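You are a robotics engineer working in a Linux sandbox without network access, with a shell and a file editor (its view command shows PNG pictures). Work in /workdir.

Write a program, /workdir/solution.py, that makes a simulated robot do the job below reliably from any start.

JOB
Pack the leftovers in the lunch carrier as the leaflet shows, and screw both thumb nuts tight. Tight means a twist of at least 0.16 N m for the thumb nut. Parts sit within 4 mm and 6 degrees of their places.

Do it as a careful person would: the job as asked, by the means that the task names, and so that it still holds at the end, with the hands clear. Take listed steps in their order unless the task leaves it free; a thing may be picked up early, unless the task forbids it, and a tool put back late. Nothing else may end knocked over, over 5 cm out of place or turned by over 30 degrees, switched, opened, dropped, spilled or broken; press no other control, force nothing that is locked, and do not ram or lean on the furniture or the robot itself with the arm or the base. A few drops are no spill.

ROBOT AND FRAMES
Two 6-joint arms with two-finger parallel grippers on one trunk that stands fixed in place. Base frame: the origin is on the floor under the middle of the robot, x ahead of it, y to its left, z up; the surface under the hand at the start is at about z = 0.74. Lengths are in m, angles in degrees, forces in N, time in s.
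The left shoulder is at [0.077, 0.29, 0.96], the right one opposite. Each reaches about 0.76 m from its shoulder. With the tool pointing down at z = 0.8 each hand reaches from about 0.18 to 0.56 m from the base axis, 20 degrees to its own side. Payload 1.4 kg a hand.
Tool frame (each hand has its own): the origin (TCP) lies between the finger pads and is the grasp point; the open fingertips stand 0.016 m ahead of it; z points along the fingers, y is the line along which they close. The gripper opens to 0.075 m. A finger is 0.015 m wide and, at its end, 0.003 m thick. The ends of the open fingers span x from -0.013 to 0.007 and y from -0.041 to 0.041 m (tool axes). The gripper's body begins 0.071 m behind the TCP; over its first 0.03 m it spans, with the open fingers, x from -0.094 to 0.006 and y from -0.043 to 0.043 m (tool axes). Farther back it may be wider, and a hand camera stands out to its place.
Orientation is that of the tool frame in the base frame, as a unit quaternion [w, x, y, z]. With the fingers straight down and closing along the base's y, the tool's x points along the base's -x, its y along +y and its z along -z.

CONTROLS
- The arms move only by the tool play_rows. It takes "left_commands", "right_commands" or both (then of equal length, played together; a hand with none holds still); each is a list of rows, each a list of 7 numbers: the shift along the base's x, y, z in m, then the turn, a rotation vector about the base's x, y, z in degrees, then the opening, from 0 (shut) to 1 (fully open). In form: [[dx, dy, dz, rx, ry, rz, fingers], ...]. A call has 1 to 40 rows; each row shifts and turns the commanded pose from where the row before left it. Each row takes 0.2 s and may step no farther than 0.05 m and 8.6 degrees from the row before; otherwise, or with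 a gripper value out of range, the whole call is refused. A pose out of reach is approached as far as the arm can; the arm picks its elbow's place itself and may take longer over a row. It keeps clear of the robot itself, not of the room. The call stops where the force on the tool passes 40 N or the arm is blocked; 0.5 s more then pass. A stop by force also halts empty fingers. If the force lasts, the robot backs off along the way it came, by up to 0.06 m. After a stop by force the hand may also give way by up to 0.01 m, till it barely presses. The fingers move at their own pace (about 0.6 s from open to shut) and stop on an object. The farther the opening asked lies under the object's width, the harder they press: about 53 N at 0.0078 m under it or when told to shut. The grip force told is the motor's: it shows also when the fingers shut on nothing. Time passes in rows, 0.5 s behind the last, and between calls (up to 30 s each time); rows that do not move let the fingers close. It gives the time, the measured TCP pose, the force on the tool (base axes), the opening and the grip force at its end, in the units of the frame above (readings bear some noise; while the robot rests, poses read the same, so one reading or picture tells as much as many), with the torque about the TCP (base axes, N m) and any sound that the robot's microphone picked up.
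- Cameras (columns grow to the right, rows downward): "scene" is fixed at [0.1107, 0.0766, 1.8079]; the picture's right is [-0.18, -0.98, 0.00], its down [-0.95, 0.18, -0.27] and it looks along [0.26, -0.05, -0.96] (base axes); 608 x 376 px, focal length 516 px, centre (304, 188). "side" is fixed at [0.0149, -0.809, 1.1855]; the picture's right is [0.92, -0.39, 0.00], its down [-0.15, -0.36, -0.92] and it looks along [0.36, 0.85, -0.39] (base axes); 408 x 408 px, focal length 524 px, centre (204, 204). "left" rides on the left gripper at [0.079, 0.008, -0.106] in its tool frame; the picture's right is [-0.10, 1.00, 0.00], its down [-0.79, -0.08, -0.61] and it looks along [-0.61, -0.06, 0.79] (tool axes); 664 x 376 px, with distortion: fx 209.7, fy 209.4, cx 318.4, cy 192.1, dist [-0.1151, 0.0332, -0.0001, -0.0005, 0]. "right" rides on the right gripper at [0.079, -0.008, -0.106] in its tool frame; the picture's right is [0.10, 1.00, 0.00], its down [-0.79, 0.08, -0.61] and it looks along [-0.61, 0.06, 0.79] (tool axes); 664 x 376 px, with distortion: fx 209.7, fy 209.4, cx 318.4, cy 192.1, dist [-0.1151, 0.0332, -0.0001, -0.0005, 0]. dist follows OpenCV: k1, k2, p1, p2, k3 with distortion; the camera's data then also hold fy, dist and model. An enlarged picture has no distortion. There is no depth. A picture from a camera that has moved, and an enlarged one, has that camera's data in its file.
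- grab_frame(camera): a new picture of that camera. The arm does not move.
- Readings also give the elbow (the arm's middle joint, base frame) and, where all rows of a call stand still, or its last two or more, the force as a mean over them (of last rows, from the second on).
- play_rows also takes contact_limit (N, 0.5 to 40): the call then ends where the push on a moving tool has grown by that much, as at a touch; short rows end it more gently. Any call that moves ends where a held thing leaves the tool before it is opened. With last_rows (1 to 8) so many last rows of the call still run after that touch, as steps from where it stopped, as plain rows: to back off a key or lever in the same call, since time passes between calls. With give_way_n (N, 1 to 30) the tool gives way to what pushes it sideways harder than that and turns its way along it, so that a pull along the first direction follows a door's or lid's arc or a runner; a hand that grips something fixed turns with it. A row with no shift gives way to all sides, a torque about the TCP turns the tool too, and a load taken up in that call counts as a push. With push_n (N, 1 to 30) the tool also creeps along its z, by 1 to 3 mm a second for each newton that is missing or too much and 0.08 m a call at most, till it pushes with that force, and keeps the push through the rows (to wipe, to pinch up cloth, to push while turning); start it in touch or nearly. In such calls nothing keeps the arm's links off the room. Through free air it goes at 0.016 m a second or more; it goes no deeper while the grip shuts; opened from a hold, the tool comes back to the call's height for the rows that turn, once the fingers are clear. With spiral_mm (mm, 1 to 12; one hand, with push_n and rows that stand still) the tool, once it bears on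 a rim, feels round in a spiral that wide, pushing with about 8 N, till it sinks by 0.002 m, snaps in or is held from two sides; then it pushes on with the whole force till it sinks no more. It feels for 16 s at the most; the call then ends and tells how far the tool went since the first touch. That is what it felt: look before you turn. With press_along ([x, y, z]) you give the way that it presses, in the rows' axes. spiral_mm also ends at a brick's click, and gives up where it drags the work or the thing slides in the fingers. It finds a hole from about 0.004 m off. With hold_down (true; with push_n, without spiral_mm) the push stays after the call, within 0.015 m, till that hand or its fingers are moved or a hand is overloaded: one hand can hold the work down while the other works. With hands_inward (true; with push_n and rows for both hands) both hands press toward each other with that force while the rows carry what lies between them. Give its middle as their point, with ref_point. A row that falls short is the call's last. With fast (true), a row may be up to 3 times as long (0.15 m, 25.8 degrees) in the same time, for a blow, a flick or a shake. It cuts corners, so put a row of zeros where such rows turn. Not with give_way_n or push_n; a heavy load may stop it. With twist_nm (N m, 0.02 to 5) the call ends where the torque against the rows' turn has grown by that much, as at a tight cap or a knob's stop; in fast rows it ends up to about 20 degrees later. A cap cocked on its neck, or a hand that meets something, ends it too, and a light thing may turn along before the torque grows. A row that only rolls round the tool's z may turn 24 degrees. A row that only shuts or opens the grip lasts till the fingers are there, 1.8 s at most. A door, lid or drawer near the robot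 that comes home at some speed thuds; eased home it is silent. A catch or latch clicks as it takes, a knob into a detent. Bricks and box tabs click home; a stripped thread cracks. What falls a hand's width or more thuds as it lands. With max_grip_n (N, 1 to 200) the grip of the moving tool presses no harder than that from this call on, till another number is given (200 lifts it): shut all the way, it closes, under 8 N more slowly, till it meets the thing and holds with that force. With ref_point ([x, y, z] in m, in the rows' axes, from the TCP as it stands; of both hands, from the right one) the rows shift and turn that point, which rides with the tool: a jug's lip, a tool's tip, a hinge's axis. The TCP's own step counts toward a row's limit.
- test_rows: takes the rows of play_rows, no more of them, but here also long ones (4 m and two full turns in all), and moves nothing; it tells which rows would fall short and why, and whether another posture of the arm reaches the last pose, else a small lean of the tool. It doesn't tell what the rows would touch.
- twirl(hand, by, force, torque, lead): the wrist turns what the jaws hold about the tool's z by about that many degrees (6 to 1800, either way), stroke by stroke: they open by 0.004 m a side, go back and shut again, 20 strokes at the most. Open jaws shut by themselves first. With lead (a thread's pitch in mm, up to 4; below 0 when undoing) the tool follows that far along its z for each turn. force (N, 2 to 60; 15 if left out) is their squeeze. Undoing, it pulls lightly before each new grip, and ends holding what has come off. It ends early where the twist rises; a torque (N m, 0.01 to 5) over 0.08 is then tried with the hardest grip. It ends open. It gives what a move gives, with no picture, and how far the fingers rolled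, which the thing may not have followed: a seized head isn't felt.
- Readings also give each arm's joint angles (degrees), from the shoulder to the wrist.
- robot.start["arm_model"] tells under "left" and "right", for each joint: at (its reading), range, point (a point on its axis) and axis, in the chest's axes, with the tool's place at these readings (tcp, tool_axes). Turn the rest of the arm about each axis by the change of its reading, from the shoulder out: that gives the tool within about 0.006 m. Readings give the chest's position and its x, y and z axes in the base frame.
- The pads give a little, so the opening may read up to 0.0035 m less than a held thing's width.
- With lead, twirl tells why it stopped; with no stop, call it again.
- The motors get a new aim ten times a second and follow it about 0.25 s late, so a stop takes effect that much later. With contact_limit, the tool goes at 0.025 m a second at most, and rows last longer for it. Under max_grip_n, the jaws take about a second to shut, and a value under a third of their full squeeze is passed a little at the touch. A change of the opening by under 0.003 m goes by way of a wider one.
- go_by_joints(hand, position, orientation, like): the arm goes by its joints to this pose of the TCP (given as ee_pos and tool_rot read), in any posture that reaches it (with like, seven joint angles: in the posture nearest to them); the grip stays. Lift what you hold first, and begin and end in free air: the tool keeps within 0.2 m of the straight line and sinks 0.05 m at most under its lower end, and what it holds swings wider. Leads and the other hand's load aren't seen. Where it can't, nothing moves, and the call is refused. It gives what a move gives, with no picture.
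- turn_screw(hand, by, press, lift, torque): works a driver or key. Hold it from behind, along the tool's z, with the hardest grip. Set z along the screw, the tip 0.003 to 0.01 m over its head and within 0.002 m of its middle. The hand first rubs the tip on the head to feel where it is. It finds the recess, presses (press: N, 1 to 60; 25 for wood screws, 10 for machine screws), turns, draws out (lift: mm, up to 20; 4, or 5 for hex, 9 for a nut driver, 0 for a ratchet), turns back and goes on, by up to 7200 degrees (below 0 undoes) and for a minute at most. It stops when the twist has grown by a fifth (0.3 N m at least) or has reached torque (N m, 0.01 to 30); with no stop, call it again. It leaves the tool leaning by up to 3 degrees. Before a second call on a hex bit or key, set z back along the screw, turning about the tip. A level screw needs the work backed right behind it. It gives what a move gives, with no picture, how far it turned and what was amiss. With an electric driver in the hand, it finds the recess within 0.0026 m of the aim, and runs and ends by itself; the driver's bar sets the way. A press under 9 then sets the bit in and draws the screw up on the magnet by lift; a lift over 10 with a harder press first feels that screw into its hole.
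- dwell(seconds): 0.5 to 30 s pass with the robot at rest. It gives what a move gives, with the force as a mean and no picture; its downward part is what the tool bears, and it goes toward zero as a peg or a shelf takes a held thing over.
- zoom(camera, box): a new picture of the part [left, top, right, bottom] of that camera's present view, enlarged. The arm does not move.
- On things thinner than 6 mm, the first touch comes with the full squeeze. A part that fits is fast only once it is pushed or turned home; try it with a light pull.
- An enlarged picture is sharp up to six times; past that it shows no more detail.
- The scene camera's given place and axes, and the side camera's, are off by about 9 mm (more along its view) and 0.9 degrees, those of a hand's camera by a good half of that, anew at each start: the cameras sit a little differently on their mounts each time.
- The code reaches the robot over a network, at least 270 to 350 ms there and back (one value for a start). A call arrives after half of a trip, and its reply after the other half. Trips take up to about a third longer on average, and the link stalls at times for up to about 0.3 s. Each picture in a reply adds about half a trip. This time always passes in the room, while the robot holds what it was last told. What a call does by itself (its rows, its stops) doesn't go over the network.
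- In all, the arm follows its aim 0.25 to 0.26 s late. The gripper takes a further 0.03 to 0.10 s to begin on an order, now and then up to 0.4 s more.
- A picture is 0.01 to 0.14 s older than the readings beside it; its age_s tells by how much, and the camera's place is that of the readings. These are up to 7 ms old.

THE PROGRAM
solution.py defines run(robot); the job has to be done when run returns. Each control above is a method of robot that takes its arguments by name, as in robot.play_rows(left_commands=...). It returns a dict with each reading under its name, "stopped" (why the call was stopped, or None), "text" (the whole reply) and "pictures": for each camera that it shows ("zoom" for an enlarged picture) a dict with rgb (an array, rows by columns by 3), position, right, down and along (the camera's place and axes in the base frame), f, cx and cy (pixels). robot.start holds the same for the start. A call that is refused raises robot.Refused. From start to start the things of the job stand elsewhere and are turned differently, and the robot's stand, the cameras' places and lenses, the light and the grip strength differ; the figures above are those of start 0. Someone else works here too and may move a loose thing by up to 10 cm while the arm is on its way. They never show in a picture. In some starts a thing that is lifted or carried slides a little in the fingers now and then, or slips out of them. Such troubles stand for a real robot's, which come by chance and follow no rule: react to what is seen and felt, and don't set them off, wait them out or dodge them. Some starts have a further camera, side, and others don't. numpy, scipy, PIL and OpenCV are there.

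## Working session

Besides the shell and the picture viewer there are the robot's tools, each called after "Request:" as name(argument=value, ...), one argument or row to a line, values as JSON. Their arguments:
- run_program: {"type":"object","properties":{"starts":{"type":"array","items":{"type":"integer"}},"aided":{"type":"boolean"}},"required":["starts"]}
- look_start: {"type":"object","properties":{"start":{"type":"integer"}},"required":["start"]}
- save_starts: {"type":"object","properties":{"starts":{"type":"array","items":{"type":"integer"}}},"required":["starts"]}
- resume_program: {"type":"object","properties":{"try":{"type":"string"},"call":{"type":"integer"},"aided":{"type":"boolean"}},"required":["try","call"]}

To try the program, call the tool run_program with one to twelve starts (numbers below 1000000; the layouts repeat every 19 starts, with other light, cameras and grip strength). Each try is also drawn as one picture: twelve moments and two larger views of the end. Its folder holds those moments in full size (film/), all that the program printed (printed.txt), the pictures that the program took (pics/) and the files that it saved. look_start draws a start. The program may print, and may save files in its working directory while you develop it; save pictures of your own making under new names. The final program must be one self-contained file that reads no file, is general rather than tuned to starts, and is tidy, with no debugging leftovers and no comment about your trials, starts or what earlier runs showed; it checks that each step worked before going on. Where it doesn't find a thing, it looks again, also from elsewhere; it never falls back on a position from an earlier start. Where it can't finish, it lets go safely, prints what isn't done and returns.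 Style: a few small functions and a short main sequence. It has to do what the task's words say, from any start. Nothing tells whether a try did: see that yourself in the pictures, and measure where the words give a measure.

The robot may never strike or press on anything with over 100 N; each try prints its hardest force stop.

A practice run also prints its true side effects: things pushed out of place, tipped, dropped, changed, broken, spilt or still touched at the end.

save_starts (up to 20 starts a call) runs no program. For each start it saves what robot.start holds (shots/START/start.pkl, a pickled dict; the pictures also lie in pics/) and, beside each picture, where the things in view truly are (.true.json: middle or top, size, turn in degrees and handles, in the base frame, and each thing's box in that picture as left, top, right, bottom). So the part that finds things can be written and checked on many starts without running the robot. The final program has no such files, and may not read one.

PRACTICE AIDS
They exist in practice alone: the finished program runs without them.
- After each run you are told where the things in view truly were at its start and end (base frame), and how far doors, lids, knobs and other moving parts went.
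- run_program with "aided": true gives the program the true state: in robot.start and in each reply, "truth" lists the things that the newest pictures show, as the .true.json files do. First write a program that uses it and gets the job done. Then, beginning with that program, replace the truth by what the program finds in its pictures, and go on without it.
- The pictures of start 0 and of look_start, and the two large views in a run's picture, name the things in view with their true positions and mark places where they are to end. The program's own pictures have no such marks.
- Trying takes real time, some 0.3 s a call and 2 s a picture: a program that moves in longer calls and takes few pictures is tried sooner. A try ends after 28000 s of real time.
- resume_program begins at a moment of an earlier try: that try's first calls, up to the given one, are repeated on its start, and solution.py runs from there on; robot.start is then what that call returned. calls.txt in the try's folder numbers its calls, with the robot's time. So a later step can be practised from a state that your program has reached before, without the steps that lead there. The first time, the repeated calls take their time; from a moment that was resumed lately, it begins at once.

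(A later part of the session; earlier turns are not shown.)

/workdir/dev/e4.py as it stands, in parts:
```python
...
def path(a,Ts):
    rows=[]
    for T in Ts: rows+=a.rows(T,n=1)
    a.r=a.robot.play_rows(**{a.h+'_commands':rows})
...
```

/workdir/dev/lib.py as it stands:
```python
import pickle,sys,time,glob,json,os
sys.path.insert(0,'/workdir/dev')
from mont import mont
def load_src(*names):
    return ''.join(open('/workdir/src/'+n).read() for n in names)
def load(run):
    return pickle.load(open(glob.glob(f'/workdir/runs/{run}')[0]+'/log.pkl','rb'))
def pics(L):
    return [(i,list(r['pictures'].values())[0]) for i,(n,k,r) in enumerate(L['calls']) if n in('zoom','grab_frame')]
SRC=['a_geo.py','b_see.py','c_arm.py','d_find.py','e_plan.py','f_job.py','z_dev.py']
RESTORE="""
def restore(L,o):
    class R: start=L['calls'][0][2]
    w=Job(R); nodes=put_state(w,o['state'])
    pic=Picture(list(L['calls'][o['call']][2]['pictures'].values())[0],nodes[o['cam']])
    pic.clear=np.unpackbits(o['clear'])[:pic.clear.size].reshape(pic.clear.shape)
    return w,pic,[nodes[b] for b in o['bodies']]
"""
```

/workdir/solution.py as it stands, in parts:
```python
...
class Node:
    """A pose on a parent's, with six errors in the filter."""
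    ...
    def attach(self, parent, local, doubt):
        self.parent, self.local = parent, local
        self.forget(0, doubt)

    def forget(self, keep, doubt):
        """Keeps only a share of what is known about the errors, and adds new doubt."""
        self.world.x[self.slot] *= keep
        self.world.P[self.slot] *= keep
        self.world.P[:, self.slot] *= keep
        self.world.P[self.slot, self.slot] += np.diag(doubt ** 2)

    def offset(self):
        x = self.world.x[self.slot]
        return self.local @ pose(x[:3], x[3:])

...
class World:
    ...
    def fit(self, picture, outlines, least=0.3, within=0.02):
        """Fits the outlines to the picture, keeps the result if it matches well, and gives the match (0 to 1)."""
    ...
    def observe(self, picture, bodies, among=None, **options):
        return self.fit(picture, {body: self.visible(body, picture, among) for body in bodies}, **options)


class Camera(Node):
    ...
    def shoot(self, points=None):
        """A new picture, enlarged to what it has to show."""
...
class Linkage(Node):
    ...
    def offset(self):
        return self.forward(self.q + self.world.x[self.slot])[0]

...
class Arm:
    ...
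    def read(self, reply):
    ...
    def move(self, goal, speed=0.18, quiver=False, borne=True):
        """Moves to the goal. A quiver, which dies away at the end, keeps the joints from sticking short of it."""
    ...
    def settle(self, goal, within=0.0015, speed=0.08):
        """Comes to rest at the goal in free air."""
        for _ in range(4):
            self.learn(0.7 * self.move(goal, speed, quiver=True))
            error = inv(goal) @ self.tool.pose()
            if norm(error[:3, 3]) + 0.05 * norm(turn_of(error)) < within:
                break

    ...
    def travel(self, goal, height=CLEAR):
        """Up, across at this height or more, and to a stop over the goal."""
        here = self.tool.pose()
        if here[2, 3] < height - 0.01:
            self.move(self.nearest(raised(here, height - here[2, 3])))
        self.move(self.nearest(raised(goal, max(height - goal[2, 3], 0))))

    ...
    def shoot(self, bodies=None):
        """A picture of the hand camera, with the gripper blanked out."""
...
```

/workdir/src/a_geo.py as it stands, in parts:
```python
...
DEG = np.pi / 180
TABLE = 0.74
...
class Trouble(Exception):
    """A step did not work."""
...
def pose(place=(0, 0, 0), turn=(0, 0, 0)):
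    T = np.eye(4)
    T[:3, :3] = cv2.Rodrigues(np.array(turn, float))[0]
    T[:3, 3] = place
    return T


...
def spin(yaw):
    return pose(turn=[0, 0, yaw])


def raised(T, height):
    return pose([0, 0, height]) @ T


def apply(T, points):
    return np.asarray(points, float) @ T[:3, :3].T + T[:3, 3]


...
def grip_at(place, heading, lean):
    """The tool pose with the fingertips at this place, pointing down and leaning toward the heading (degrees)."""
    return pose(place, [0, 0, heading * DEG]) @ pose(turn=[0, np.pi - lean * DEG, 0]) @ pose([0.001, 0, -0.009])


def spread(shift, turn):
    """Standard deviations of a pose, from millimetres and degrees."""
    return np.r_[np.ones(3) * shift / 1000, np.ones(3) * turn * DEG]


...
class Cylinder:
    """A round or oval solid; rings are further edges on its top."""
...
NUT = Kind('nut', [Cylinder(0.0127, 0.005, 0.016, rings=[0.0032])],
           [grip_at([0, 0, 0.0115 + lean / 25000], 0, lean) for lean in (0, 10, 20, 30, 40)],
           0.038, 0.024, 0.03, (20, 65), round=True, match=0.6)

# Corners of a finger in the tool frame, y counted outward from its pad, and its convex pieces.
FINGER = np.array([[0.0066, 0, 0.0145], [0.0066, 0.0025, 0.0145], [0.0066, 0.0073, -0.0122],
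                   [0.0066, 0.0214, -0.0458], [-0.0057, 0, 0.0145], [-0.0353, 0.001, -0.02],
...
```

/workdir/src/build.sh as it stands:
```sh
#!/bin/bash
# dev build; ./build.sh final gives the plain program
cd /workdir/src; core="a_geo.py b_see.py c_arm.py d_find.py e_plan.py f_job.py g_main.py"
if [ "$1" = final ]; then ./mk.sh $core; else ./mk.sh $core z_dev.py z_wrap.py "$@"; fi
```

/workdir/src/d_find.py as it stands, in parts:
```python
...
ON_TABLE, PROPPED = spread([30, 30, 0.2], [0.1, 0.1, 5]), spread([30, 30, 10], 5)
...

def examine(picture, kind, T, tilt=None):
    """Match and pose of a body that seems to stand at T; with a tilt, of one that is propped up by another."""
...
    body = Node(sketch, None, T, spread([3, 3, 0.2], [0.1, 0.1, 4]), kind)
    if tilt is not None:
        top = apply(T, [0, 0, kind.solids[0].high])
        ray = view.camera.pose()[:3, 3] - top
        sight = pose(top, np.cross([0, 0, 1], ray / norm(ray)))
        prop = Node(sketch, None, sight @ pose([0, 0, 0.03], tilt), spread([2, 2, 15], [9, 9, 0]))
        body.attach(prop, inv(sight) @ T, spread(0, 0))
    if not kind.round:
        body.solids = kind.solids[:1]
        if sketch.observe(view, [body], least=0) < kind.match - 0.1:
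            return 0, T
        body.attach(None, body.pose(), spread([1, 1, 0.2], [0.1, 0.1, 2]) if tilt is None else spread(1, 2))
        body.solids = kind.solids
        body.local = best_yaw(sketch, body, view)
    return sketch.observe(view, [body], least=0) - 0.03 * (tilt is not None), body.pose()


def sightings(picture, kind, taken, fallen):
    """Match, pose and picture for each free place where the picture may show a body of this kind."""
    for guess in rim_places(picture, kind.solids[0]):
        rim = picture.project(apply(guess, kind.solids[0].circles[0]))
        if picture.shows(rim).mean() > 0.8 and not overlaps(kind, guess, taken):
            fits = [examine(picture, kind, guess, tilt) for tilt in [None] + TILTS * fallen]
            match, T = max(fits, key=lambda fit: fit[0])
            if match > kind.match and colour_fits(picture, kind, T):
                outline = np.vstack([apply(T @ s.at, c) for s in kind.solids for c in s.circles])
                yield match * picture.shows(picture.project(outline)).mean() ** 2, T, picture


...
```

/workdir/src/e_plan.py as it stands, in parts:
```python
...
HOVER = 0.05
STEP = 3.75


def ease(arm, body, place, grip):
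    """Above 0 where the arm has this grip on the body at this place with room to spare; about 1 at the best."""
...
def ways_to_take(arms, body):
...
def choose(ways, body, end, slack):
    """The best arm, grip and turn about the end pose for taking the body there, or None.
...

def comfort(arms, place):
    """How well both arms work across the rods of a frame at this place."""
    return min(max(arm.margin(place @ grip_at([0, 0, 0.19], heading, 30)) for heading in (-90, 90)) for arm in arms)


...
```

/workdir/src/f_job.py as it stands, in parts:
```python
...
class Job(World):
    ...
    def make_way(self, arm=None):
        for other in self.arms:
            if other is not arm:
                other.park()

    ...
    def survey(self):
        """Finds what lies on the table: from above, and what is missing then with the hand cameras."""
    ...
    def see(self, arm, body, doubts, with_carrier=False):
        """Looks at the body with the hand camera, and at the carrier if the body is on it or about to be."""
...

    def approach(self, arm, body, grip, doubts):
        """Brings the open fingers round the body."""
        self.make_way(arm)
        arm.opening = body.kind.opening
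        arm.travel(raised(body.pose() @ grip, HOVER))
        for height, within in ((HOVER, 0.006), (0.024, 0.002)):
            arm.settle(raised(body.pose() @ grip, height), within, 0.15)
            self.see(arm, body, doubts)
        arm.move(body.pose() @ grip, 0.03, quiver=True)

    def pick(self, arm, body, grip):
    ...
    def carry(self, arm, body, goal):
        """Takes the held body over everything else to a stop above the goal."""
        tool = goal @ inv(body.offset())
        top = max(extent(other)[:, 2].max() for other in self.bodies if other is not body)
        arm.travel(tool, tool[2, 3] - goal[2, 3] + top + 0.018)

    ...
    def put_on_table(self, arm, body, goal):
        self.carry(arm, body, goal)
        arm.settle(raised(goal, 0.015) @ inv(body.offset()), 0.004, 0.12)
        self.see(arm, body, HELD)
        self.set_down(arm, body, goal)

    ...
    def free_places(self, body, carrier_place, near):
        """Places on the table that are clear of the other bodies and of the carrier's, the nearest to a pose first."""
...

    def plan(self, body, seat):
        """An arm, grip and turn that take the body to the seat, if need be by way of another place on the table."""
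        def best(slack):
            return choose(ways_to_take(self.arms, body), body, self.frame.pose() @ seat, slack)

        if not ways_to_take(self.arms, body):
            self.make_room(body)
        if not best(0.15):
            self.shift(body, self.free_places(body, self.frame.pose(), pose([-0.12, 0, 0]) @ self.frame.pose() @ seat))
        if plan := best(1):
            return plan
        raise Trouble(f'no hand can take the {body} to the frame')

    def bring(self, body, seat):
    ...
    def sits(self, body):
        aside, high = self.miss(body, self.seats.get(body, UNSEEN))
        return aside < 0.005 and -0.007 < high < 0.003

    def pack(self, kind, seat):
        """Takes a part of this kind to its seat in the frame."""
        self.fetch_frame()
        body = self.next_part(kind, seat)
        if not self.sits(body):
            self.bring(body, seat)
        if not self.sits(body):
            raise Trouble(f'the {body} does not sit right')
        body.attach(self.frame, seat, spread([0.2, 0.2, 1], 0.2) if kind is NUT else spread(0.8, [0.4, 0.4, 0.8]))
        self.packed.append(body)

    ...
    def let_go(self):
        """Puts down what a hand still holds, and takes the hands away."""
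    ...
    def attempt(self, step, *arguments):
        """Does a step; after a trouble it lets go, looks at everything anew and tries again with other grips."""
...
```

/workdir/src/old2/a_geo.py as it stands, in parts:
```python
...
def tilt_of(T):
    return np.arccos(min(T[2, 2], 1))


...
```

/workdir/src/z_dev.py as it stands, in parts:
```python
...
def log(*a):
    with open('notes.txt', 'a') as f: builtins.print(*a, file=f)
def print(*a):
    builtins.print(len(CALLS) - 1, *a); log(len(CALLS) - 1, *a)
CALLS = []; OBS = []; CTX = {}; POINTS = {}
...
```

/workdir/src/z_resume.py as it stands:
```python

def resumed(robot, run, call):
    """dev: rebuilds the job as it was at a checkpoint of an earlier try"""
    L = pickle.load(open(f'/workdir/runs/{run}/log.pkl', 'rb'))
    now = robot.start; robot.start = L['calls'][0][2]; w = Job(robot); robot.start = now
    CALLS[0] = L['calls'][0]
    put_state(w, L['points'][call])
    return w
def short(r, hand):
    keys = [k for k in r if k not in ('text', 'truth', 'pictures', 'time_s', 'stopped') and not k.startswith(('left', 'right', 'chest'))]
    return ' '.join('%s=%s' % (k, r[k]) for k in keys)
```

```bash
cd /workdir; cp solution.py final_030.py; cd src; mkdir -p old5; cp [a-g]_*.py old5/; python3 - <<'E'
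def sub(f, old, new):
    s=open(f).read(); assert s.count(old)==1,(f,old,s.count(old)); open(f,'w').write(s.replace(old,new))
sub('a_geo.py',"""           0.038, 0.024, 0.03, (20, 65), round=True, match=0.6)
""","""           0.038, 0.024, 0.03, (20, 65), round=True, match=0.6)
NUT_BOSS = Cylinder(0.007, -0.005, 0, pose(turn=[np.pi, 0, 0]), rings=[0.0032])
NUT_MIDDLE = np.array([0, 0, 0.0105])
""")
sub('d_find.py',"""def examine(picture, kind, T, tilt=None):
    \"\"\"Match and pose of a body that seems to stand at T; with a tilt, of one that is propped up by another.\"\"\"
    sketch, view = World(), copy.copy(picture)
    view.camera = Node(sketch, None, picture.camera.pose(), spread(0, 0))
""","""def sketch_of(picture):
    \"\"\"An empty world to try out poses in, and the picture as taken in it.\"\"\"
    sketch, view = World(), copy.copy(picture)
    view.camera = Node(sketch, None, picture.camera.pose(), spread(0, 0))
    return sketch, view


def examine(picture, kind, T, tilt=None):
    \"\"\"Match and pose of a body that seems to stand at T; with a tilt, of one that is propped up by another.\"\"\"
    sketch, view = sketch_of(picture)
""")
sub('d_find.py',"""def sightings(picture""","""def nut_rests(picture, place):
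    \"\"\"Match and pose for each way in which a nut may lie near this place: upright, aslant, on its rim or its head.\"\"\"
    for tilt, height, step in (0, 0.0105, 360), (45, 0.0124, 30), (90, 0.0122, 30), (180, 0.0055, 360):
        for yaw in range(0, 360, step):
            sketch, view = sketch_of(picture)
            middle = Node(sketch, None, raised(place, height) @ spin(yaw * DEG), spread([7, 7, 1.5], [1, 1, 10]))
            nut = Node(sketch, middle, pose(turn=[0, tilt * DEG, 0]) @ pose(-NUT_MIDDLE), spread(0, 0), NUT)
            nut.solids = NUT.solids + [NUT_BOSS]
            sketch.observe(view, [nut], least=0)
            middle.forget(1, spread(1, [1, 1, 3]))
            yield sketch.observe(view, [nut], least=0), nut.pose()


def sightings(picture""")
sub('e_plan.py',"""STEP = 3.75
""","""STEP = 3.75
LEANS = -32, -15, 0, 20, 45
""")
sub('e_plan.py',"""def comfort(arms""","""def choose_tipping(arms, nut, place):
    \"\"\"The arm, grip and end pose that leave a fallen nut at the place, as near to upright as a change of lean can.\"\"\"
    T, plans = nut.pose(), []
    start, end = ([*point[:2], TABLE + 0.0135] for point in (apply(T, NUT_MIDDLE), place[:3, 3]))
    headings = np.arctan2(T[1, 2], T[0, 2]) / DEG + np.arange(0, 360, 30 if T[2, 2] < -0.9 else 180)
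    for arm, heading, lean in itertools.product(arms, headings, LEANS):
        grip = inv(T) @ grip_at(start, heading, lean)
        if (taking := ease(arm, nut, T, grip)) > 0.15:
            goals = [grip_at(end, *way) @ inv(grip) for way in itertools.product(range(0, 360, 30), LEANS)]
            eases = [(min(taking, ease(arm, nut, goal, grip)), goal) for goal in goals if goal[2, 2] > T[2, 2] + 0.2]
            plans += [(goal[2, 2] + 0.2 * least, arm, grip, goal) for least, goal in eases if least > 0.15]
    if not plans:
        raise Trouble('no hand has room to stand the nut up')
    return max(plans, key=lambda plan: plan[0])[1:]


def comfort(arms""")
sub('f_job.py',"""    def plan(self, body, seat):""","""    def inspect(self, nut):
        \"\"\"Looks from close by how a fallen nut lies.\"\"\"
        place = pose([*apply(nut.pose(), NUT_MIDDLE)[:2], TABLE])
        nut.attach(None, place, ON_TABLE)
        ways = ways_to_take(self.arms, nut)
        if not ways:
            raise Trouble('no hand gets at the nut')
        _, _, arm, grip, turn = max(ways, key=lambda way: way[0] - 0.03 * way[1])
        self.hover(arm, nut, spin(turn) @ grip)
        match, T = max(nut_rests(arm.shoot([nut]), place), key=lambda fit: fit[0])
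        if match < 0.4:
            raise Trouble('the nut is not where it was')
        nut.attach(None, T, spread(3, 2))

    def stand_up(self, nut):
        \"\"\"Tips a fallen nut back till it stands upright.\"\"\"
        for _ in range(4):
            self.inspect(nut)
            if nut.pose()[2, 2] > 0.95:
                return
            near = pose([0.42, np.copysign(0.25, nut.pose()[1, 3]), TABLE])
            arm, grip, goal = choose_tipping(self.arms, nut, next(self.free_places(nut, self.frame.pose(), near), near))
            self.pick(arm, nut, grip)
            self.put_on_table(arm, nut, goal)
        raise Trouble('the nut does not stand up')

    def plan(self, body, seat):""")
sub('f_job.py',"""    def approach(self, arm, body, grip, doubts):
        \"\"\"Brings the open fingers round the body.\"\"\"
        self.make_way(arm)
        arm.opening = body.kind.opening
        arm.travel(raised(body.pose() @ grip, HOVER))
        for height, within in ((HOVER, 0.006), (0.024, 0.002)):
            arm.settle(raised(body.pose() @ grip, height), within, 0.15)
            self.see(arm, body, doubts)
""","""    def hover(self, arm, body, grip):
        self.make_way(arm)
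        arm.opening = body.kind.opening
        arm.travel(raised(body.pose() @ grip, HOVER))
        arm.settle(raised(body.pose() @ grip, HOVER), 0.006, 0.15)

    def approach(self, arm, body, grip, doubts):
        \"\"\"Brings the open fingers round the body.\"\"\"
        self.hover(arm, body, grip)
        self.see(arm, body, doubts)
        arm.settle(raised(body.pose() @ grip, 0.024), 0.002, 0.15)
        self.see(arm, body, doubts)
""")
sub('f_job.py',"""        if not self.sits(body):
            self.bring(body, seat)
""","""        if not self.sits(body):
            if kind is NUT and any(fallen.kind is NUT for fallen in self.fallen):
                self.stand_up(body)
            self.bring(body, seat)
""")
E
cat > x10.py <<'E'

INSPECT = []
_rests = nut_rests
def nut_rests(picture, place):
    fits = list(_rests(picture, place))
    call = len(CALLS) - 1
    t = [t for t in CALLS[-1][2].get('truth', []) if t['name'] == 'thumb nut']
    t = min(t, key=lambda t: norm(place[:3, 3] - t['centre'])) if t else {}
    OBS.append(dict(call=-1, inspect=call, cam=picture.camera.pose(), place=place, clear=np.packbits(picture.clear), truth=t))
    best = sorted(fits, key=lambda f: -f[0])
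    log(call, 'inspect true tilt', t.get('tilt'), t.get('centre'), '|', ' '.join('%.2f:%d/%d' % (m, tilt_of(T) / DEG, np.arctan2(T[1, 2], T[0, 2]) / DEG) for m, T in best[:7]))
    return fits

def drop(job, nut, spot, height, lean):
    arm, grip, turn = choose(ways_to_take(job.arms, nut), nut, pose([*spot, TABLE]), 1)
    job.pick(arm, nut, grip)
    goal = pose([*spot, TABLE]) @ turn
    job.carry(arm, nut, goal)
    tool = raised(goal, height) @ inv(nut.offset())
    if lean: tool = grip_at([*spot, TABLE + height], job.random.uniform(-70, 70), lean)
    arm.move(tool, 0.1)
    arm.grip(0.04)
    job.robot.dwell(seconds=2)
    job.let_go()
    job.survey()
    log('DROPPED', height, lean, [(t['centre'], t['tilt']) for c in CALLS[-12:] for t in c[2].get('truth', []) if t['name'] == 'thumb nut'][-4:])

def _run(robot):
    run, cases = EXPERIMENT
    L = pickle.load(open(f'/workdir/runs/{run}/log.pkl', 'rb'))
    call = min(L['points'], key=lambda c: abs(L['calls'][c][2].get('time_s', 0) - robot.start['time_s']))
    job = resumed(robot, run, call)
    for side, height, lean in cases:
        nuts = [b for b in job.bodies if b.kind is NUT and b.pose()[2, 3] > 0]
        nut = max(nuts, key=lambda b: side * b.pose()[1, 3])
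        try:
            drop(job, nut, (0.46, side * 0.25), height, lean)
        except Trouble as e:
            log('drop trouble', e); job.let_go(); job.survey()
        def step():
            nuts = [b for b in job.bodies if b.kind is NUT and b.pose()[2, 3] > 0]
            job.stand_up(max(nuts, key=lambda b: side * b.pose()[1, 3]))
        log('RESULT', job.attempt(step))
E
grep -n '^## .*nut' ../runs/029_start105/notes.txt ../runs/029_start103/notes.txt ../runs/029_start110/notes.txt
echo "EXPERIMENT = '029_start105', [(1, .15, 0), (-1, .15, 0), (1, .1, 0), (-1, .12, 0), (1, .05, 45), (-1, .08, 45)]" > xe.py
./build.sh z_resume.py x10.py xe.py
```

```text
../runs/029_start105/notes.txt:57:## 190 pack nut 
../runs/029_start105/notes.txt:65:## 211 pack nut 
../runs/029_start103/notes.txt:62:## 203 pack nut 
../runs/029_start103/notes.txt:70:## 225 pack nut 
../runs/029_start110/notes.txt:57:## 190 pack nut 
../runs/029_start110/notes.txt:65:## 216 pack nut 
```

Request:
resume_program(
  try="029_start105",
  call=190,
  aided=true,
)

```text
start 105: the program ran to its end; ended at 1196 s after 257 calls; force stops 1, the hardest at 40 N; side effects: none; picture: runs/031_start105/film.png
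truly, at the start (base frame, m): carrier frame middle [0.46, 0.004, 0.821], turned -89.0 degrees; fried rice tier middle [0.515, 0.378, 0.762], turned 32.0 degrees; chicken tier middle [0.456, 0.208, 0.762], turned -87.0 degrees; broccoli tier middle [0.301, 0.25, 0.762], turned 93.0 degrees; inner lid middle [0.358, -0.155, 0.747], turned -93.0 degrees; inner lid middle [0.364, -0.353, 0.747], turned 2.0 degrees; carrier cover middle [0.482, -0.188, 0.762], turned -86.0 degrees; thumb nut middle [0.366, 0.403, 0.748], turned 49.0 degrees; thumb nut middle [0.302, -0.043, 0.748], turned 14.0 degrees; carrier leaflet middle [0.608, -0.01, 0.888], turned -90.0 degrees
truly, at the end (base frame, m): carrier frame middle [0.46, 0.004, 0.821], turned -89.0 degrees; fried rice tier middle [0.461, 0.005, 0.772], turned -89.0 degrees; chicken tier middle [0.46, 0.004, 0.817], turned -89.0 degrees; broccoli tier middle [0.46, 0.004, 0.863], turned 92.0 degrees; inner lid middle [0.461, 0.004, 0.788], turned -63.0 degrees; inner lid middle [0.46, 0.004, 0.834], turned 78.0 degrees; carrier cover middle [0.46, 0.003, 0.906], turned -89.0 degrees; thumb nut middle [0.41, 0.254, 0.748], turned -158.0 degrees; thumb nut middle [0.415, -0.249, 0.748], turned -67.0 degrees; carrier leaflet middle [0.608, -0.01, 0.888], turned -90.0 degrees; short log middle [0.404, -0.63, 0.754], turned -3.0 degrees
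9 Trouble: no hand gets at the nut
31 Trouble: no hand gets at the nut
43 Trouble: the nut is not where it was
102 Trouble: the right arm was stopped: stopped in row 6 (right hand): the force on the tool passed its limit at 40 N (the readings are from after the stop); the commanded pose is now the measured one
177 Trouble: the nut is not where it was
249 Trouble: the nut is not where it was
```

```bash
cd /workdir; cut -c1-210 runs/031_start105/notes.txt | grep -v '^##' | grep -v -E 'at grip|^pack'
```

```text
drop trouble the nut is not where it was
9 Trouble: no hand gets at the nut
18 inspect true tilt 0 [0.302, -0.043, 0.748] | 0.89:0/-119 0.67:45/121 0.65:45/146 0.50:45/92 0.49:45/-179 0.46:44/-155 0.43:90/148
RESULT True
  ! 20 play_rows None [('right hand out of reach, approached as far as the arm can', 'row 9 (row 9: joint 4 at its end (1 is at the shoulder); short by 0.005 m and 3.0 degrees)')]
drop trouble the nut is not where it was
31 Trouble: no hand gets at the nut
  ! 38 play_rows None [('right hand out of reach, approached as far as the arm can', 'row 6 (row 6: joint 4 at its end (1 is at the shoulder); short by 0.005 m and 0.0 degrees)')]
  ! 39 play_rows None [('right hand out of reach, approached as far as the arm can', "row 3 (row 3: the arm would meet the robot's body; short by 0.014 m and 1.0 degrees)")]
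  ! 40 play_rows None [('right hand out of reach, approached as far as the arm can', "row 1 (row 1: the arm would meet the robot's body; short by 0.016 m and 2.0 degrees)")]
  ! 41 play_rows None [('right hand out of reach, approached as far as the arm can', "row 2 (row 2: the arm would meet the robot's body; short by 0.008 m and 2.0 degrees)")]
  ! 42 play_rows None [('right hand out of reach, approached as far as the arm can', "row 2 (row 2: the arm would meet the robot's body; short by 0.009 m and 2.0 degrees)")]
43 inspect true tilt 0 [0.302, -0.043, 0.748] | 0.00:0/0 0.00:45/0 0.00:45/29 0.00:45/59 0.00:45/90 0.00:45/119 0.00:45/150
43 Trouble: the nut is not where it was
  ! 44 play_rows None [('right hand out of reach, approached as far as the arm can', 'row 10 (row 10: joint 4 at its end (1 is at the shoulder); short by 0.013 m and 2.0 degrees)')]
  ! 45 play_rows None [('right hand out of reach, approached as far as the arm can', 'row 6 (row 6: joint 4 at its end (1 is at the shoulder); short by 0.008 m and 4.0 degrees)')]
54 inspect true tilt 0 [0.302, -0.043, 0.748] | 0.81:0/-97 0.60:45/57 0.55:44/86 0.55:44/36 0.50:44/6 0.45:45/149 0.43:179/84
RESULT True
 65  662s lifted    err  -0.2   0.0  -0.2 r  0.7  1.0  0.1 m 86 | z 0.762 t 1 xy [-97 399] y 50 est 0.7621 t 1.6 w 24.6
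  ! 69 play_rows None [('heard', 'thud')]
DROPPED 0.1 0 [([0.498, 0.194, 0.748], 0), ([0.302, -0.043, 0.748], 0), ([0.498, 0.194, 0.748], 0), ([0.302, -0.043, 0.748], 0)]
82 inspect true tilt 0 [0.498, 0.194, 0.748] | 0.85:0/177 0.49:45/175 0.48:45/123 0.48:44/149 0.47:179/-77 0.46:45/-157 0.43:89/150
RESULT True
  ! 85 play_rows None [('right hand out of reach, approached as far as the arm can', 'row 6 (row 6: joint 4 at its end (1 is at the shoulder); short by 0.021 m and 2.0 degrees)')]
drop trouble the nut is not where it was
  ! 91 play_rows None [('right hand out of reach, approached as far as the arm can', 'row 6 (row 6: joint 4 at its end (1 is at the shoulder); short by 0.014 m and 2.0 degrees)')]
  ! 102 play_rows stopped in row 6 (right hand): the force on the tool passed its limit at 40 N (the readings are from after the stop); the commanded pose is now the measured one []
102 Trouble: the right arm was stopped: stopped in row 6 (right hand): the force on the tool passed its limit at 40 N (the readings are from after the stop); the commanded pose is now the measured one
112 inspect true tilt 0 [0.302, -0.043, 0.748] | 0.87:0/-71 0.67:45/150 0.65:45/171 0.62:45/132 0.50:45/-152 0.49:44/-92 0.45:45/-120
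RESULT True
123  825s lifted    err   0.0  -0.3  -0.8 r -0.9  0.7  0.0 m 84 | z 0.760 t 1 xy [ 35 192] y 84 est 0.7608 t 1.8 w 24.5
DROPPED 0.05 45 [([0.494, 0.236, 0.748], 180), ([0.302, -0.043, 0.748], 0), ([0.494, 0.236, 0.748], 180), ([0.302, -0.043, 0.748], 0)]
136 inspect true tilt 180 [0.494, 0.236, 0.748] | 0.70:179/80 0.68:0/-27 0.56:44/-64 0.54:45/-150 0.54:44/177 0.51:44/-32 0.51:44/-92
146  891s lifted    err   0.7   2.5  -2.3 r  4.2 -1.0  0.0 m 58 72 | z 0.760 t 179 xy [ 30 232] y 87 est 0.7773 t 176.6 w 23.2
shift nut left [0.413 0.251]
155  915s released  err  -2.2  -0.2   1.4 r -11.9  3.8  0.1 m 68 51 58 | z 0.735 t 90 xy [-42 256] y -30 est 0.7526 t 90.1 w 38.1
159 inspect true tilt 90 [0.418, 0.26, 0.752] | 0.68:90/59 0.53:89/-120 0.39:44/87 0.38:45/123 0.38:89/69 0.37:44/152 0.37:44/178
169  953s lifted    err  -0.7   0.4  -0.4 r -1.0  1.0  0.3 m 72 | z 0.756 t 90 xy [-44 255] y -30 est 0.7733 t 91.4 w 23.1
shift nut left [0.411 0.253]
177 Trouble: the nut is not where it was
185 inspect true tilt 0 [0.41, 0.254, 0.748] | 0.78:0/-135 0.63:45/154 0.60:45/176 0.58:44/123 0.54:44/-151 0.47:44/-118 0.46:44/94
RESULT True
196 1026s lifted    err   1.1  -0.4  -1.0 r  0.4 -0.7 -0.1 m 85 | z 0.762 t 1 xy [-161  -50] y 14 est 0.7611 t 0.3 w 24.7
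DROPPED 0.08 45 [([0.41, 0.254, 0.748], 0), ([0.513, -0.258, 0.748], 180), ([0.41, 0.254, 0.748], 0), ([0.513, -0.258, 0.748], 180)]
209 inspect true tilt 180 [0.513, -0.258, 0.748] | 0.77:179/-86 0.68:0/131 0.53:44/116 0.53:45/89 0.52:44/61 0.51:45/149 0.50:44/32
219 1096s lifted    err   0.1   0.3  -0.5 r -0.7 -0.2  0.1 m 68 | z 0.760 t 179 xy [  47 -262] y 110 est 0.7763 t 178.9 w 24.7
shift nut right [ 0.413 -0.256]
227 1116s released  err  -3.2  -2.0  -4.1 r -1.4 -2.6 -0.1 m 67 40 57 | z 0.735 t 90 xy [ -37 -255] y -147 est 0.7551 t 105.0 w 37.8
231 inspect true tilt 90 [0.423, -0.251, 0.752] | 0.72:90/-55 0.71:89/-58 0.52:90/121 0.43:0/-163 0.43:45/148 0.41:45/-176 0.41:44/-110
241 1156s lifted    err  -1.9   0.4   1.3 r  0.3 -0.6  0.1 m 76 | z 0.756 t 91 xy [ -41 -255] y -147 est 0.7728 t 91.3 w 23.2
shift nut right [ 0.41  -0.257]
249 Trouble: the nut is not where it was
257 inspect true tilt 0 [0.415, -0.249, 0.748] | 0.86:0/114 0.69:45/174 0.68:45/157 0.64:44/-159 0.62:45/127 0.48:179/-138 0.46:89/179
RESULT True
```

```bash
cd /workdir; head -12 runs/031_start105/notes.txt | cut -c1-200; python3 - <<'E'
import sys; sys.path.insert(0,'dev')
from lib import *
import numpy as np
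L=load('031_start105')
for i,(n,k,r) in enumerate(L['calls'][:50]):
    if n=='play_rows': h=[x for x in k if 'commands' in x][0][:-9]; print(i,h,len(k[h+'_commands']),r[h+'_ee_pos'],r[h+'_joint angles'])
    elif i: print(i,n,k.get('camera'),[ (round(o['match'],2),o['kinds']) for o in L['obs'] if o['call']==i])
for o in L['obs']:
    if o['call'] in (3,5,7,8,22,26,30): print(o['call'],[np.round(o['state']['local'][k][0][:3,3],3) for k in (7,8)])
E
```

```text
pack nut left [0.004 0.001 0.02 ] 20
drop trouble the nut is not where it was
## 9 step 
9 Trouble: no hand gets at the nut
18 inspect true tilt 0 [0.302, -0.043, 0.748] | 0.89:0/-119 0.67:45/121 0.65:45/146 0.50:45/92 0.49:45/-179 0.46:44/-155 0.43:90/148
RESULT True
pack nut right [-0.004  0.     0.02 ] 20
  ! 20 play_rows None [('right hand out of reach, approached as far as the arm can', 'row 9 (row 9: joint 4 at its end (1 is at the shoulder); short by 0.005 m and 3.0 degrees)')]
drop trouble the nut is not where it was
## 31 step 
31 Trouble: no hand gets at the nut
  ! 38 play_rows None [('right hand out of reach, approached as far as the arm can', 'row 6 (row 6: joint 4 at its end (1 is at the shoulder); short by 0.005 m and 0.0 degrees)')]
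1 right 30 [0.1582, -0.4756, 0.9913] [-62.2, -18.7, 0.0, 116.8, 68.1, 87.3, -3.6]
2 left 28 [0.4602, 0.0685, 0.9736] [27.6, 38.8, 0.0, 53.4, 73.5, 72.9, -44.4]
3 left 12 [0.4568, 0.0655, 0.9625] [28.1, 39.2, 0.0, 55.3, 72.3, 72.7, -44.7]
4 left 12 [0.4595, 0.0679, 0.9673] [27.5, 38.6, 0.0, 55.3, 72.2, 72.0, -45.4]
5 zoom left [(np.float64(0.08), ['nut']), (np.float64(0.34), ['nut'])]
6 left 28 [0.1544, 0.5245, 0.9734] [-69.4, -5.9, 0.0, 110.9, 65.2, 84.2, -9.9]
7 zoom scene []
8 zoom scene [(np.float64(0.64), ['frame', 'red tier', 'yellow tier', 'green tier', 'cover', 'lid', 'lid', 'nut', 'nut'])]
9 zoom scene []
10 zoom scene []
11 zoom scene [(np.float64(0.65), ['frame', 'red tier', 'yellow tier', 'green tier', 'cover', 'lid', 'lid', 'nut']), (np.float64(0.88), ['nut'])]
12 zoom scene []
13 right 26 [0.2978, 0.0187, 0.9867] [46.8, 26.2, 0.0, 70.8, 78.5, 89.3, 75.8]
14 right 17 [0.2966, 0.0236, 0.8251] [47.2, 34.2, 0.0, 96.3, 45.8, 88.8, 76.2]
15 right 12 [0.3075, 0.0105, 0.8272] [44.7, 32.2, 0.0, 99.2, 43.2, 88.4, 73.5]
16 right 12 [0.307, 0.0121, 0.8289] [44.7, 32.1, 0.0, 99.0, 43.3, 88.0, 73.5]
17 right 12 [0.3072, 0.012, 0.8284] [44.6, 32.1, 0.0, 99.2, 43.0, 87.9, 73.5]
18 zoom right []
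19 right 6 [0.3182, 0.0557, 0.9938] [47.7, 31.4, 0.0, 61.9, 76.6, 87.9, 76.2]
20 right 26 [0.3593, 0.0552, 0.9947] [45.8, 45.6, 0.0, 37.0, 85.5, 89.4, 45.5]
21 right 12 [0.3542, 0.0468, 0.9756] [45.7, 44.5, 0.0, 43.3, 83.4, 89.8, 45.0]
22 right 12 [0.3544, 0.0508, 0.9859] [45.6, 43.7, 0.0, 42.5, 83.2, 88.7, 45.1]
23 right 12 [0.3532, 0.0502, 0.9792] [45.6, 44.3, 0.0, 43.0, 83.2, 88.5, 45.0]
24 right 12 [0.3536, 0.0497, 0.9817] [45.5, 44.1, 0.0, 42.9, 83.3, 88.4, 44.9]
25 zoom right [(np.float64(0.21), ['nut']), (np.float64(0.35), ['nut'])]
26 right 30 [0.0297, -0.4199, 0.9855] [-113.6, -25.2, 0.0, 122.7, 82.8, 92.1, 37.0]
27 right 2 [0.0295, -0.4198, 0.9855] [-113.6, -25.2, 0.0, 122.7, 82.8, 92.2, 37.0]
28 zoom scene []
29 zoom scene [(np.float64(0.67), ['frame', 'red tier', 'yellow tier', 'green tier', 'cover', 'lid', 'lid', 'nut']), (np.float64(0.89), ['nut'])]
30 zoom scene []
31 right 2 [0.0295, -0.4199, 0.9855] [-113.6, -25.2, 0.0, 122.7, 82.8, 92.2, 37.0]
32 right 2 [0.0295, -0.4199, 0.9855] [-113.6, -25.2, 0.0, 122.7, 82.8, 92.2, 37.0]
33 right 2 [0.0295, -0.4198, 0.9855] [-113.6, -25.2, 0.0, 122.7, 82.8, 92.2, 37.0]
34 zoom scene []
35 zoom scene [(np.float64(0.64), ['frame', 'red tier', 'yellow tier', 'green tier', 'cover', 'lid', 'lid']), (np.float64(0.87), ['nut', 'nut'])]
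36 zoom scene []
37 right 2 [0.0295, -0.4198, 0.9855] [-113.6, -25.2, 0.0, 122.7, 82.8, 92.2, 37.0]
38 right 26 [0.0869, -0.4056, 0.9859] [-90.8, -28.9, 0.0, 124.7, 87.2, 92.8, 55.9]
39 right 17 [0.0884, -0.401, 0.9338] [-90.3, -30.9, 0.0, 137.5, 76.1, 92.7, 56.5]
40 right 13 [0.0884, -0.4009, 0.9333] [-90.3, -30.9, 0.0, 137.6, 76.0, 92.7, 56.5]
41 right 12 [0.0888, -0.4013, 0.9327] [-89.8, -31.3, 0.0, 137.8, 75.7, 92.9, 57.1]
42 right 12 [0.0885, -0.4012, 0.9321] [-89.9, -31.0, 0.0, 137.8, 75.7, 92.9, 57.1]
43 zoom right []
44 right 22 [0.1246, -0.6849, 0.9984] [-85.5, 25.0, 0.0, 69.3, 87.2, 92.3, 109.7]
45 right 18 [0.1423, -0.7176, 0.9992] [-83.2, 33.8, 0.0, 55.6, 87.4, 93.9, 89.5]
46 right 2 [0.1424, -0.7175, 0.999] [-83.2, 33.8, 0.0, 55.6, 87.4, 93.9, 89.5]
47 zoom scene []
48 zoom scene [(np.float64(0.67), ['frame', 'red tier', 'yellow tier', 'green tier', 'cover', 'lid', 'lid']), (np.float64(0.88), ['nut'])]
49 zoom scene [(np.float64(0.86), ['nut'])]
5 [array([-0.06 ,  0.   ,  0.151]), array([0.06 , 0.   , 0.155])]
5 [array([-0.06 ,  0.   ,  0.151]), array([0.06 , 0.   , 0.155])]
8 [array([-0.06 ,  0.   ,  0.151]), array([0.06 , 0.   , 0.155])]
```

```bash
cd /workdir; grep -c 'out of reach' runs/02[3-9]*/notes.txt | grep -v ':0'; grep -h 'out of reach' runs/02[3-9]*/notes.txt | cut -c1-220 | head -20; python3 - <<'E'
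import sys; sys.path.insert(0,'dev')
from lib import *
import numpy as np
L=load('031_start105')
for i in (19,20,21,38,39,44):
    n,k,r=L['calls'][i]
    rows=np.array(k['right_commands']); p=L['calls'][i-1][2].get('right_ee_pos') or L['calls'][i-2][2].get('right_ee_pos')
    print(i,len(rows),'asked',rows[:,:3].sum(0).round(3),'went',(np.array(r['right_ee_pos'])-p).round(3),r['time_s'])
print(L['calls'][20][2]['text'][:1500])
print([k for k in L['calls'][20][2]])
E
```

```text
runs/023_start7/notes.txt:1
runs/025_start68/notes.txt:1
runs/029_start110/notes.txt:3
  ! 428 play_rows None [('right hand out of reach, approached as far as the arm can', "row 1 (row 1: the arm can't take that pose from this posture; short by 0.0 m and 3.0 degrees)")]
  ! 293 play_rows None [('left hand out of reach, approached as far as the arm can', "row 1 (row 1: the arm can't take that pose from this posture; short by 0.0 m and 3.0 degrees)")]
  ! 441 play_rows None [('left hand out of reach, approached as far as the arm can', "row 1 (row 1: the arm can't take that pose from this posture; short by 0.0 m and 3.0 degrees)")]
  ! 444 play_rows None [('left hand out of reach, approached as far as the arm can', 'row 7 (row 7: joint 4 at its end (1 is at the shoulder); short by 0.005 m and 6.0 degrees)')]
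  ! 445 play_rows None [('left hand out of reach, approached as far as the arm can', 'row 2 (row 2: joint 4 at its end (1 is at the shoulder); short by 0.003 m and 2.0 degrees)')]
19 6 asked [0.011 0.044 0.161] went [0.011 0.044 0.165] 564.0
20 26 asked [ 0.156 -0.068  0.003] went [ 0.041 -0.001  0.001] 566.8
21 12 asked [ 0.    0.   -0.01] went [-0.005 -0.008 -0.019] 570.0
38 26 asked [0.155 0.488 0.001] went [0.057 0.014 0.   ] 603.9
39 17 asked [ 0.002  0.003 -0.158] went [ 0.002  0.005 -0.052] 605.4
44 22 asked [-0.194 -0.416  0.165] went [ 0.036 -0.284  0.066] 612.4
time_s: 566.8
left_ee_pos: [0.1532, 0.524, 0.9731]
left_tool_rot: [0.097, -0.49, 0.866, 0.016]
left_wrist_force: [-1.2, 0.9, 0.0]
left_ft_torque: [0.05, -0.04, -0.02]
left_width: 0.0383
left_gripper_force: 0.0
left_joint angles: [-69.5, -6.0, 0.0, 110.9, 65.3, 84.3, -9.9]
left_elbow: [0.0552, 0.2914, 1.2211]
right_ee_pos: [0.3593, 0.0552, 0.9947]
right_tool_rot: [0.069, -0.003, 0.995, 0.078]
right_wrist_force: [-7.2, -7.8, -5.2]
right_ft_torque: [0.28, -0.17, 0.0]
right_width: 0.0381
right_gripper_force: 0.0
right_joint angles: [45.8, 45.6, 0.0, 37.0, 85.5, 89.4, 45.5]
right_elbow: [0.2067, -0.1506, 1.1471]
right hand out of reach, approached as far as the arm can: row 9 (row 9: joint 4 at its end (1 is at the shoulder); short by 0.005 m and 3.0 degrees)
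right joints allow a turn about the tool's z of: [70.0, 0.0]
chest position: [0.0001, 0.0001, 0.9601]
chest axes: [[1.0, 0.0, 0.0], [0.0, 1.0, 0.0], [0.0, 0.0, 1.0]]
['stopped', 'text', 'time_s', 'left_ee_pos', 'left_tool_rot', 'left_wrist_force', 'left_ft_torque', 'left_width', 'left_gripper_force', 'left_joint angles', 'left_elbow', 'right_ee_pos', 'right_tool_rot', 'right_wrist_force', 'right_ft_torque', 'right_width', 'right_gripper_force', 'right_joint angles', 'right_elbow', 'right hand out of reach, approached as far as the arm can', "right joints allow a turn about the tool's z of", 'chest position', 'chest axes', 'truth', 'pictures']
```

```bash
cd /workdir; python3 - <<'E'
import sys; sys.path.insert(0,'dev')
from lib import *
import numpy as np
for run,c in (('023_start7',428),('025_start68',293),('029_start110',441)):
    L=load(run); print(run, L['calls'][0][2]['arm_model']['left']['range'])
    for i in range(c-3,c+9):
        n,k,r=L['calls'][i]
        if n!='play_rows': continue
        h=[x for x in k if 'commands' in x][0][:-9]; rows=np.array(k[h+'_commands'])
        print(i,h,len(rows),rows[:,:6].sum(0).round(3).tolist(),'g%.2f'%rows[0,6],r[h+'_ee_pos'],r[h+'_joint angles'],r['time_s'],'SHORT'*any('reach' in x for x in r), 'STOP'*bool(r['stopped']))
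E
awk '{n=($1=="##"||$1=="!")?$2:$1} n+0>=436 && n+0<=452' runs/029_start110/notes.txt | cut -c1-150
```

```text
023_start7 [[-148.0, 173.0], [-88.0, 118.0], [0.0, 0.0], [2.0, 175.0], [-88.0, 88.0], [2.0, 178.0], [-118.0, 118.0]]
425 right 26 [-0.009, 0.007, -0.001, -2.36, -2.665, -90.868] g0.00 [0.4638, -0.0397, 0.9074] [29.5, 35.6, 0.0, 75.2, 48.3, 70.1, -43.5] 1361.5  STOP
426 right 11 [-0.001, 0.004, 0.004, 0.298, -0.657, -2.141] g0.00 [0.4633, -0.0383, 0.9078] [29.7, 35.6, 0.0, 75.1, 48.4, 70.3, -43.1] 1364.5  
427 right 11 [-0.0, 0.0, -0.0, -0.004, -0.03, -1.21] g0.00 [0.463, -0.0383, 0.9078] [29.7, 35.6, 0.0, 75.2, 48.3, 70.5, -42.6] 1367.5  
428 right 6 [0.005, -0.006, -0.007, 0.614, 3.084, 23.515] g0.51 [0.4634, -0.0396, 0.9073] [29.5, 35.6, 0.0, 75.1, 48.5, 70.2, -43.1] 1369.6 SHORT 
430 right 5 [-0.004, 0.001, 0.045, -0.467, 0.015, -18.134] g0.51 [0.4596, -0.0349, 0.9465] [31.5, 32.8, 0.0, 71.0, 51.5, 77.9, -24.3] 1372.1  
431 right 5 [-0.004, 0.004, 0.009, -1.909, 1.319, -17.39] g0.51 [0.4557, -0.0294, 0.9673] [34.2, 32.8, 0.0, 66.2, 55.3, 87.9, -6.5] 1374.8  
432 right 27 [-0.31, -0.482, 0.02, -1.764, 17.331, -116.538] g0.51 [0.1474, -0.5139, 0.9865] [-62.7, -4.2, 0.0, 106.7, 72.5, 99.6, 9.8] 1381.1  
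433 left 25 [0.329, -0.461, -0.0, 5.826, -17.372, -69.669] g0.51 [0.4765, 0.0829, 0.9807] [28.1, 23.3, 0.0, 79.4, 45.3, 97.1, 21.4] 1387.0  
434 left 12 [0.0, -0.0, -0.01, -0.002, -0.0, -0.001] g0.51 [0.4755, 0.0827, 0.9669] [28.3, 23.7, 0.0, 81.8, 43.1, 97.5, 21.7] 1390.3  
436 left 12 [0.001, -0.002, -0.026, -0.485, -0.152, 0.108] g0.51 [0.4769, 0.0795, 0.9408] [28.5, 24.5, 0.0, 86.7, 37.1, 97.3, 22.0] 1394.2  
025_start68 [[-148.0, 173.0], [-88.0, 118.0], [0.0, 0.0], [2.0, 175.0], [-88.0, 88.0], [2.0, 178.0], [-118.0, 118.0]]
291 left 15 [-0.001, 0.002, -0.023, 0.093, -0.113, 0.234] g0.29 [0.3649, 0.2262, 0.7961] [4.0, 20.0, 0.0, 127.6, 28.2, 57.3, -89.7] 763.9  
292 left 2 [0.0, 0.0, 0.0, 0.0, -0.0, -0.0] g0.00 [0.3645, 0.2278, 0.7898] [3.9, 21.1, 0.0, 127.8, 27.3, 57.9, -89.9] 765.4  
293 left 2 [0.0, 0.0, 0.0, 0.0, -0.0, -0.0] g0.24 [0.3665, 0.227, 0.7912] [3.9, 21.0, 0.0, 127.6, 27.2, 57.6, -89.9] 767.0 SHORT 
294 left 7 [0.007, -0.002, 0.187, -1.609, -1.145, -0.039] g0.24 [0.3575, 0.2294, 0.9593] [3.2, 3.0, 0.0, 107.1, 66.1, 56.8, -90.7] 769.3  
295 left 30 [-0.216, 0.299, 0.01, 4.033, 15.621, 153.713] g0.24 [0.1449, 0.5284, 0.976] [-66.9, -8.3, 0.0, 112.4, 63.5, 91.3, -9.9] 776.2  
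299 left 15 [0.21, -0.284, -0.0, -0.845, -0.417, -69.989] g0.24 [0.3511, 0.2465, 0.9754] [11.7, 4.0, 0.0, 100.6, 63.8, 92.3, -0.5] 787.6  
029_start110 [[-148.0, 173.0], [-88.0, 118.0], [0.0, 0.0], [2.0, 175.0], [-88.0, 88.0], [2.0, 178.0], [-118.0, 118.0]]
438 left 11 [0.0, -0.0, 0.0, -0.039, -0.031, -1.186] g0.00 [0.4686, 0.0564, 0.9119] [25.1, 36.9, 0.0, 72.6, 53.5, 61.9, -52.7] 1429.6  
439 left 11 [0.0, -0.0, 0.0, -0.039, -0.032, -1.186] g0.00 [0.4703, 0.0572, 0.9115] [24.9, 37.5, 0.0, 71.4, 54.7, 61.6, -54.3] 1432.6  
440 left 11 [0.0, -0.0, 0.0, -0.038, -0.032, -1.186] g0.00 [0.4705, 0.0573, 0.9115] [24.8, 37.6, 0.0, 71.3, 54.8, 61.4, -54.8] 1435.6  
441 left 13 [-0.009, -0.009, -0.003, 2.767, 0.945, 82.033] g0.51 [0.4698, 0.0562, 0.9122] [24.9, 37.5, 0.0, 71.4, 54.7, 61.4, -54.4] 1437.7 SHORT 
444 left 15 [-0.003, -0.005, 0.063, -1.478, -2.413, -79.055] g0.51 [0.471, 0.0588, 0.9348] [24.2, 51.8, 0.0, 40.6, 87.7, 57.9, -89.4] 1441.2 SHORT 
445 left 7 [-0.047, 0.034, 0.007, 2.027, -1.249, -30.238] g0.51 [0.4661, 0.0614, 0.9244] [24.2, 51.7, 0.0, 43.3, 87.6, 58.0, -93.1] 1443.2 SHORT 
446 left 34 [-0.26, 0.441, 0.002, 6.054, 9.717, 175.279] g0.51 [0.2073, 0.5059, 0.9323] [-54.5, -7.4, 0.0, 121.6, 50.9, 90.6, 2.5] 1450.8  
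447 right 32 [0.308, 0.457, -0.007, 5.546, -11.497, 157.674] g0.51 [0.4591, -0.0739, 0.9755] [25.2, 37.9, 0.0, 54.8, 77.5, 64.2, -71.5] 1458.1  
448 right 12 [0.0, 0.0, -0.012, -0.003, -0.002, -0.002] g0.51 [0.4574, -0.0698, 0.96] [25.6, 38.0, 0.0, 58.3, 74.5, 63.8, -72.0] 1461.3  
436 fwd   0.5 -0.1  1.5 hd -81.8 w 23.6 Tz 0.02 | 0.889 -56 fr [0.462, -0.009] -95 cov 0 STOP
437 c 0.0 0.32  1.3  1.6  1.0 hd -82.1 w 23.4 Tz 0.43 | 0.889 -56 fr [0.462, -0.009] -95 cov 0 
438 c 0.0 0.41  1.9  1.6  0.8 hd -83.0 w 23.4 Tz 0.52 | 0.889 -57 fr [0.462, -0.009] -96 cov 0 
439 c 0.0 0.37  3.4  2.4  1.0 hd -84.2 w 23.4 Tz 0.48 | 0.889 -58 fr [0.462, -0.008] -98 cov 0 
440 c 0.0 0.51  3.7  2.6  0.9 hd -84.6 w 23.4 Tz 0.62 | 0.889 -59 fr [0.462, -0.008] -98 cov 0 
  ! 441 play_rows None [('left hand out of reach, approached as far as the arm can', "row 1 (row 1: the arm can't take that pose from this posture; sh
442 1438s play -0.2 m 81 67 | z 0.889 t 0 xy [ 8 60] y -58 est 0.8887 t 0.2 w 38.5
443 1438s play -0.2 m 82 68 | z 0.889 t 0 xy [ 8 60] y -58 est 0.8887 t 0.1 w 38.5
  ! 444 play_rows None [('left hand out of reach, approached as far as the arm can', 'row 7 (row 7: joint 4 at its end (1 is at the shoulder); short b
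## 444 g 1
  ! 445 play_rows None [('left hand out of reach, approached as far as the arm can', 'row 2 (row 2: joint 4 at its end (1 is at the shoulder); short b
449 1461s play -1.1 m 80 68 | z 0.888 t 0 xy [ -9 -59] y 56 est 0.8878 t 0.6 w 38.3
452 1468s play -1.1 m 78 67 | z 0.888 t 0 xy [ -9 -59] y 56 est 0.8878 t 0.5 w 38.3
```

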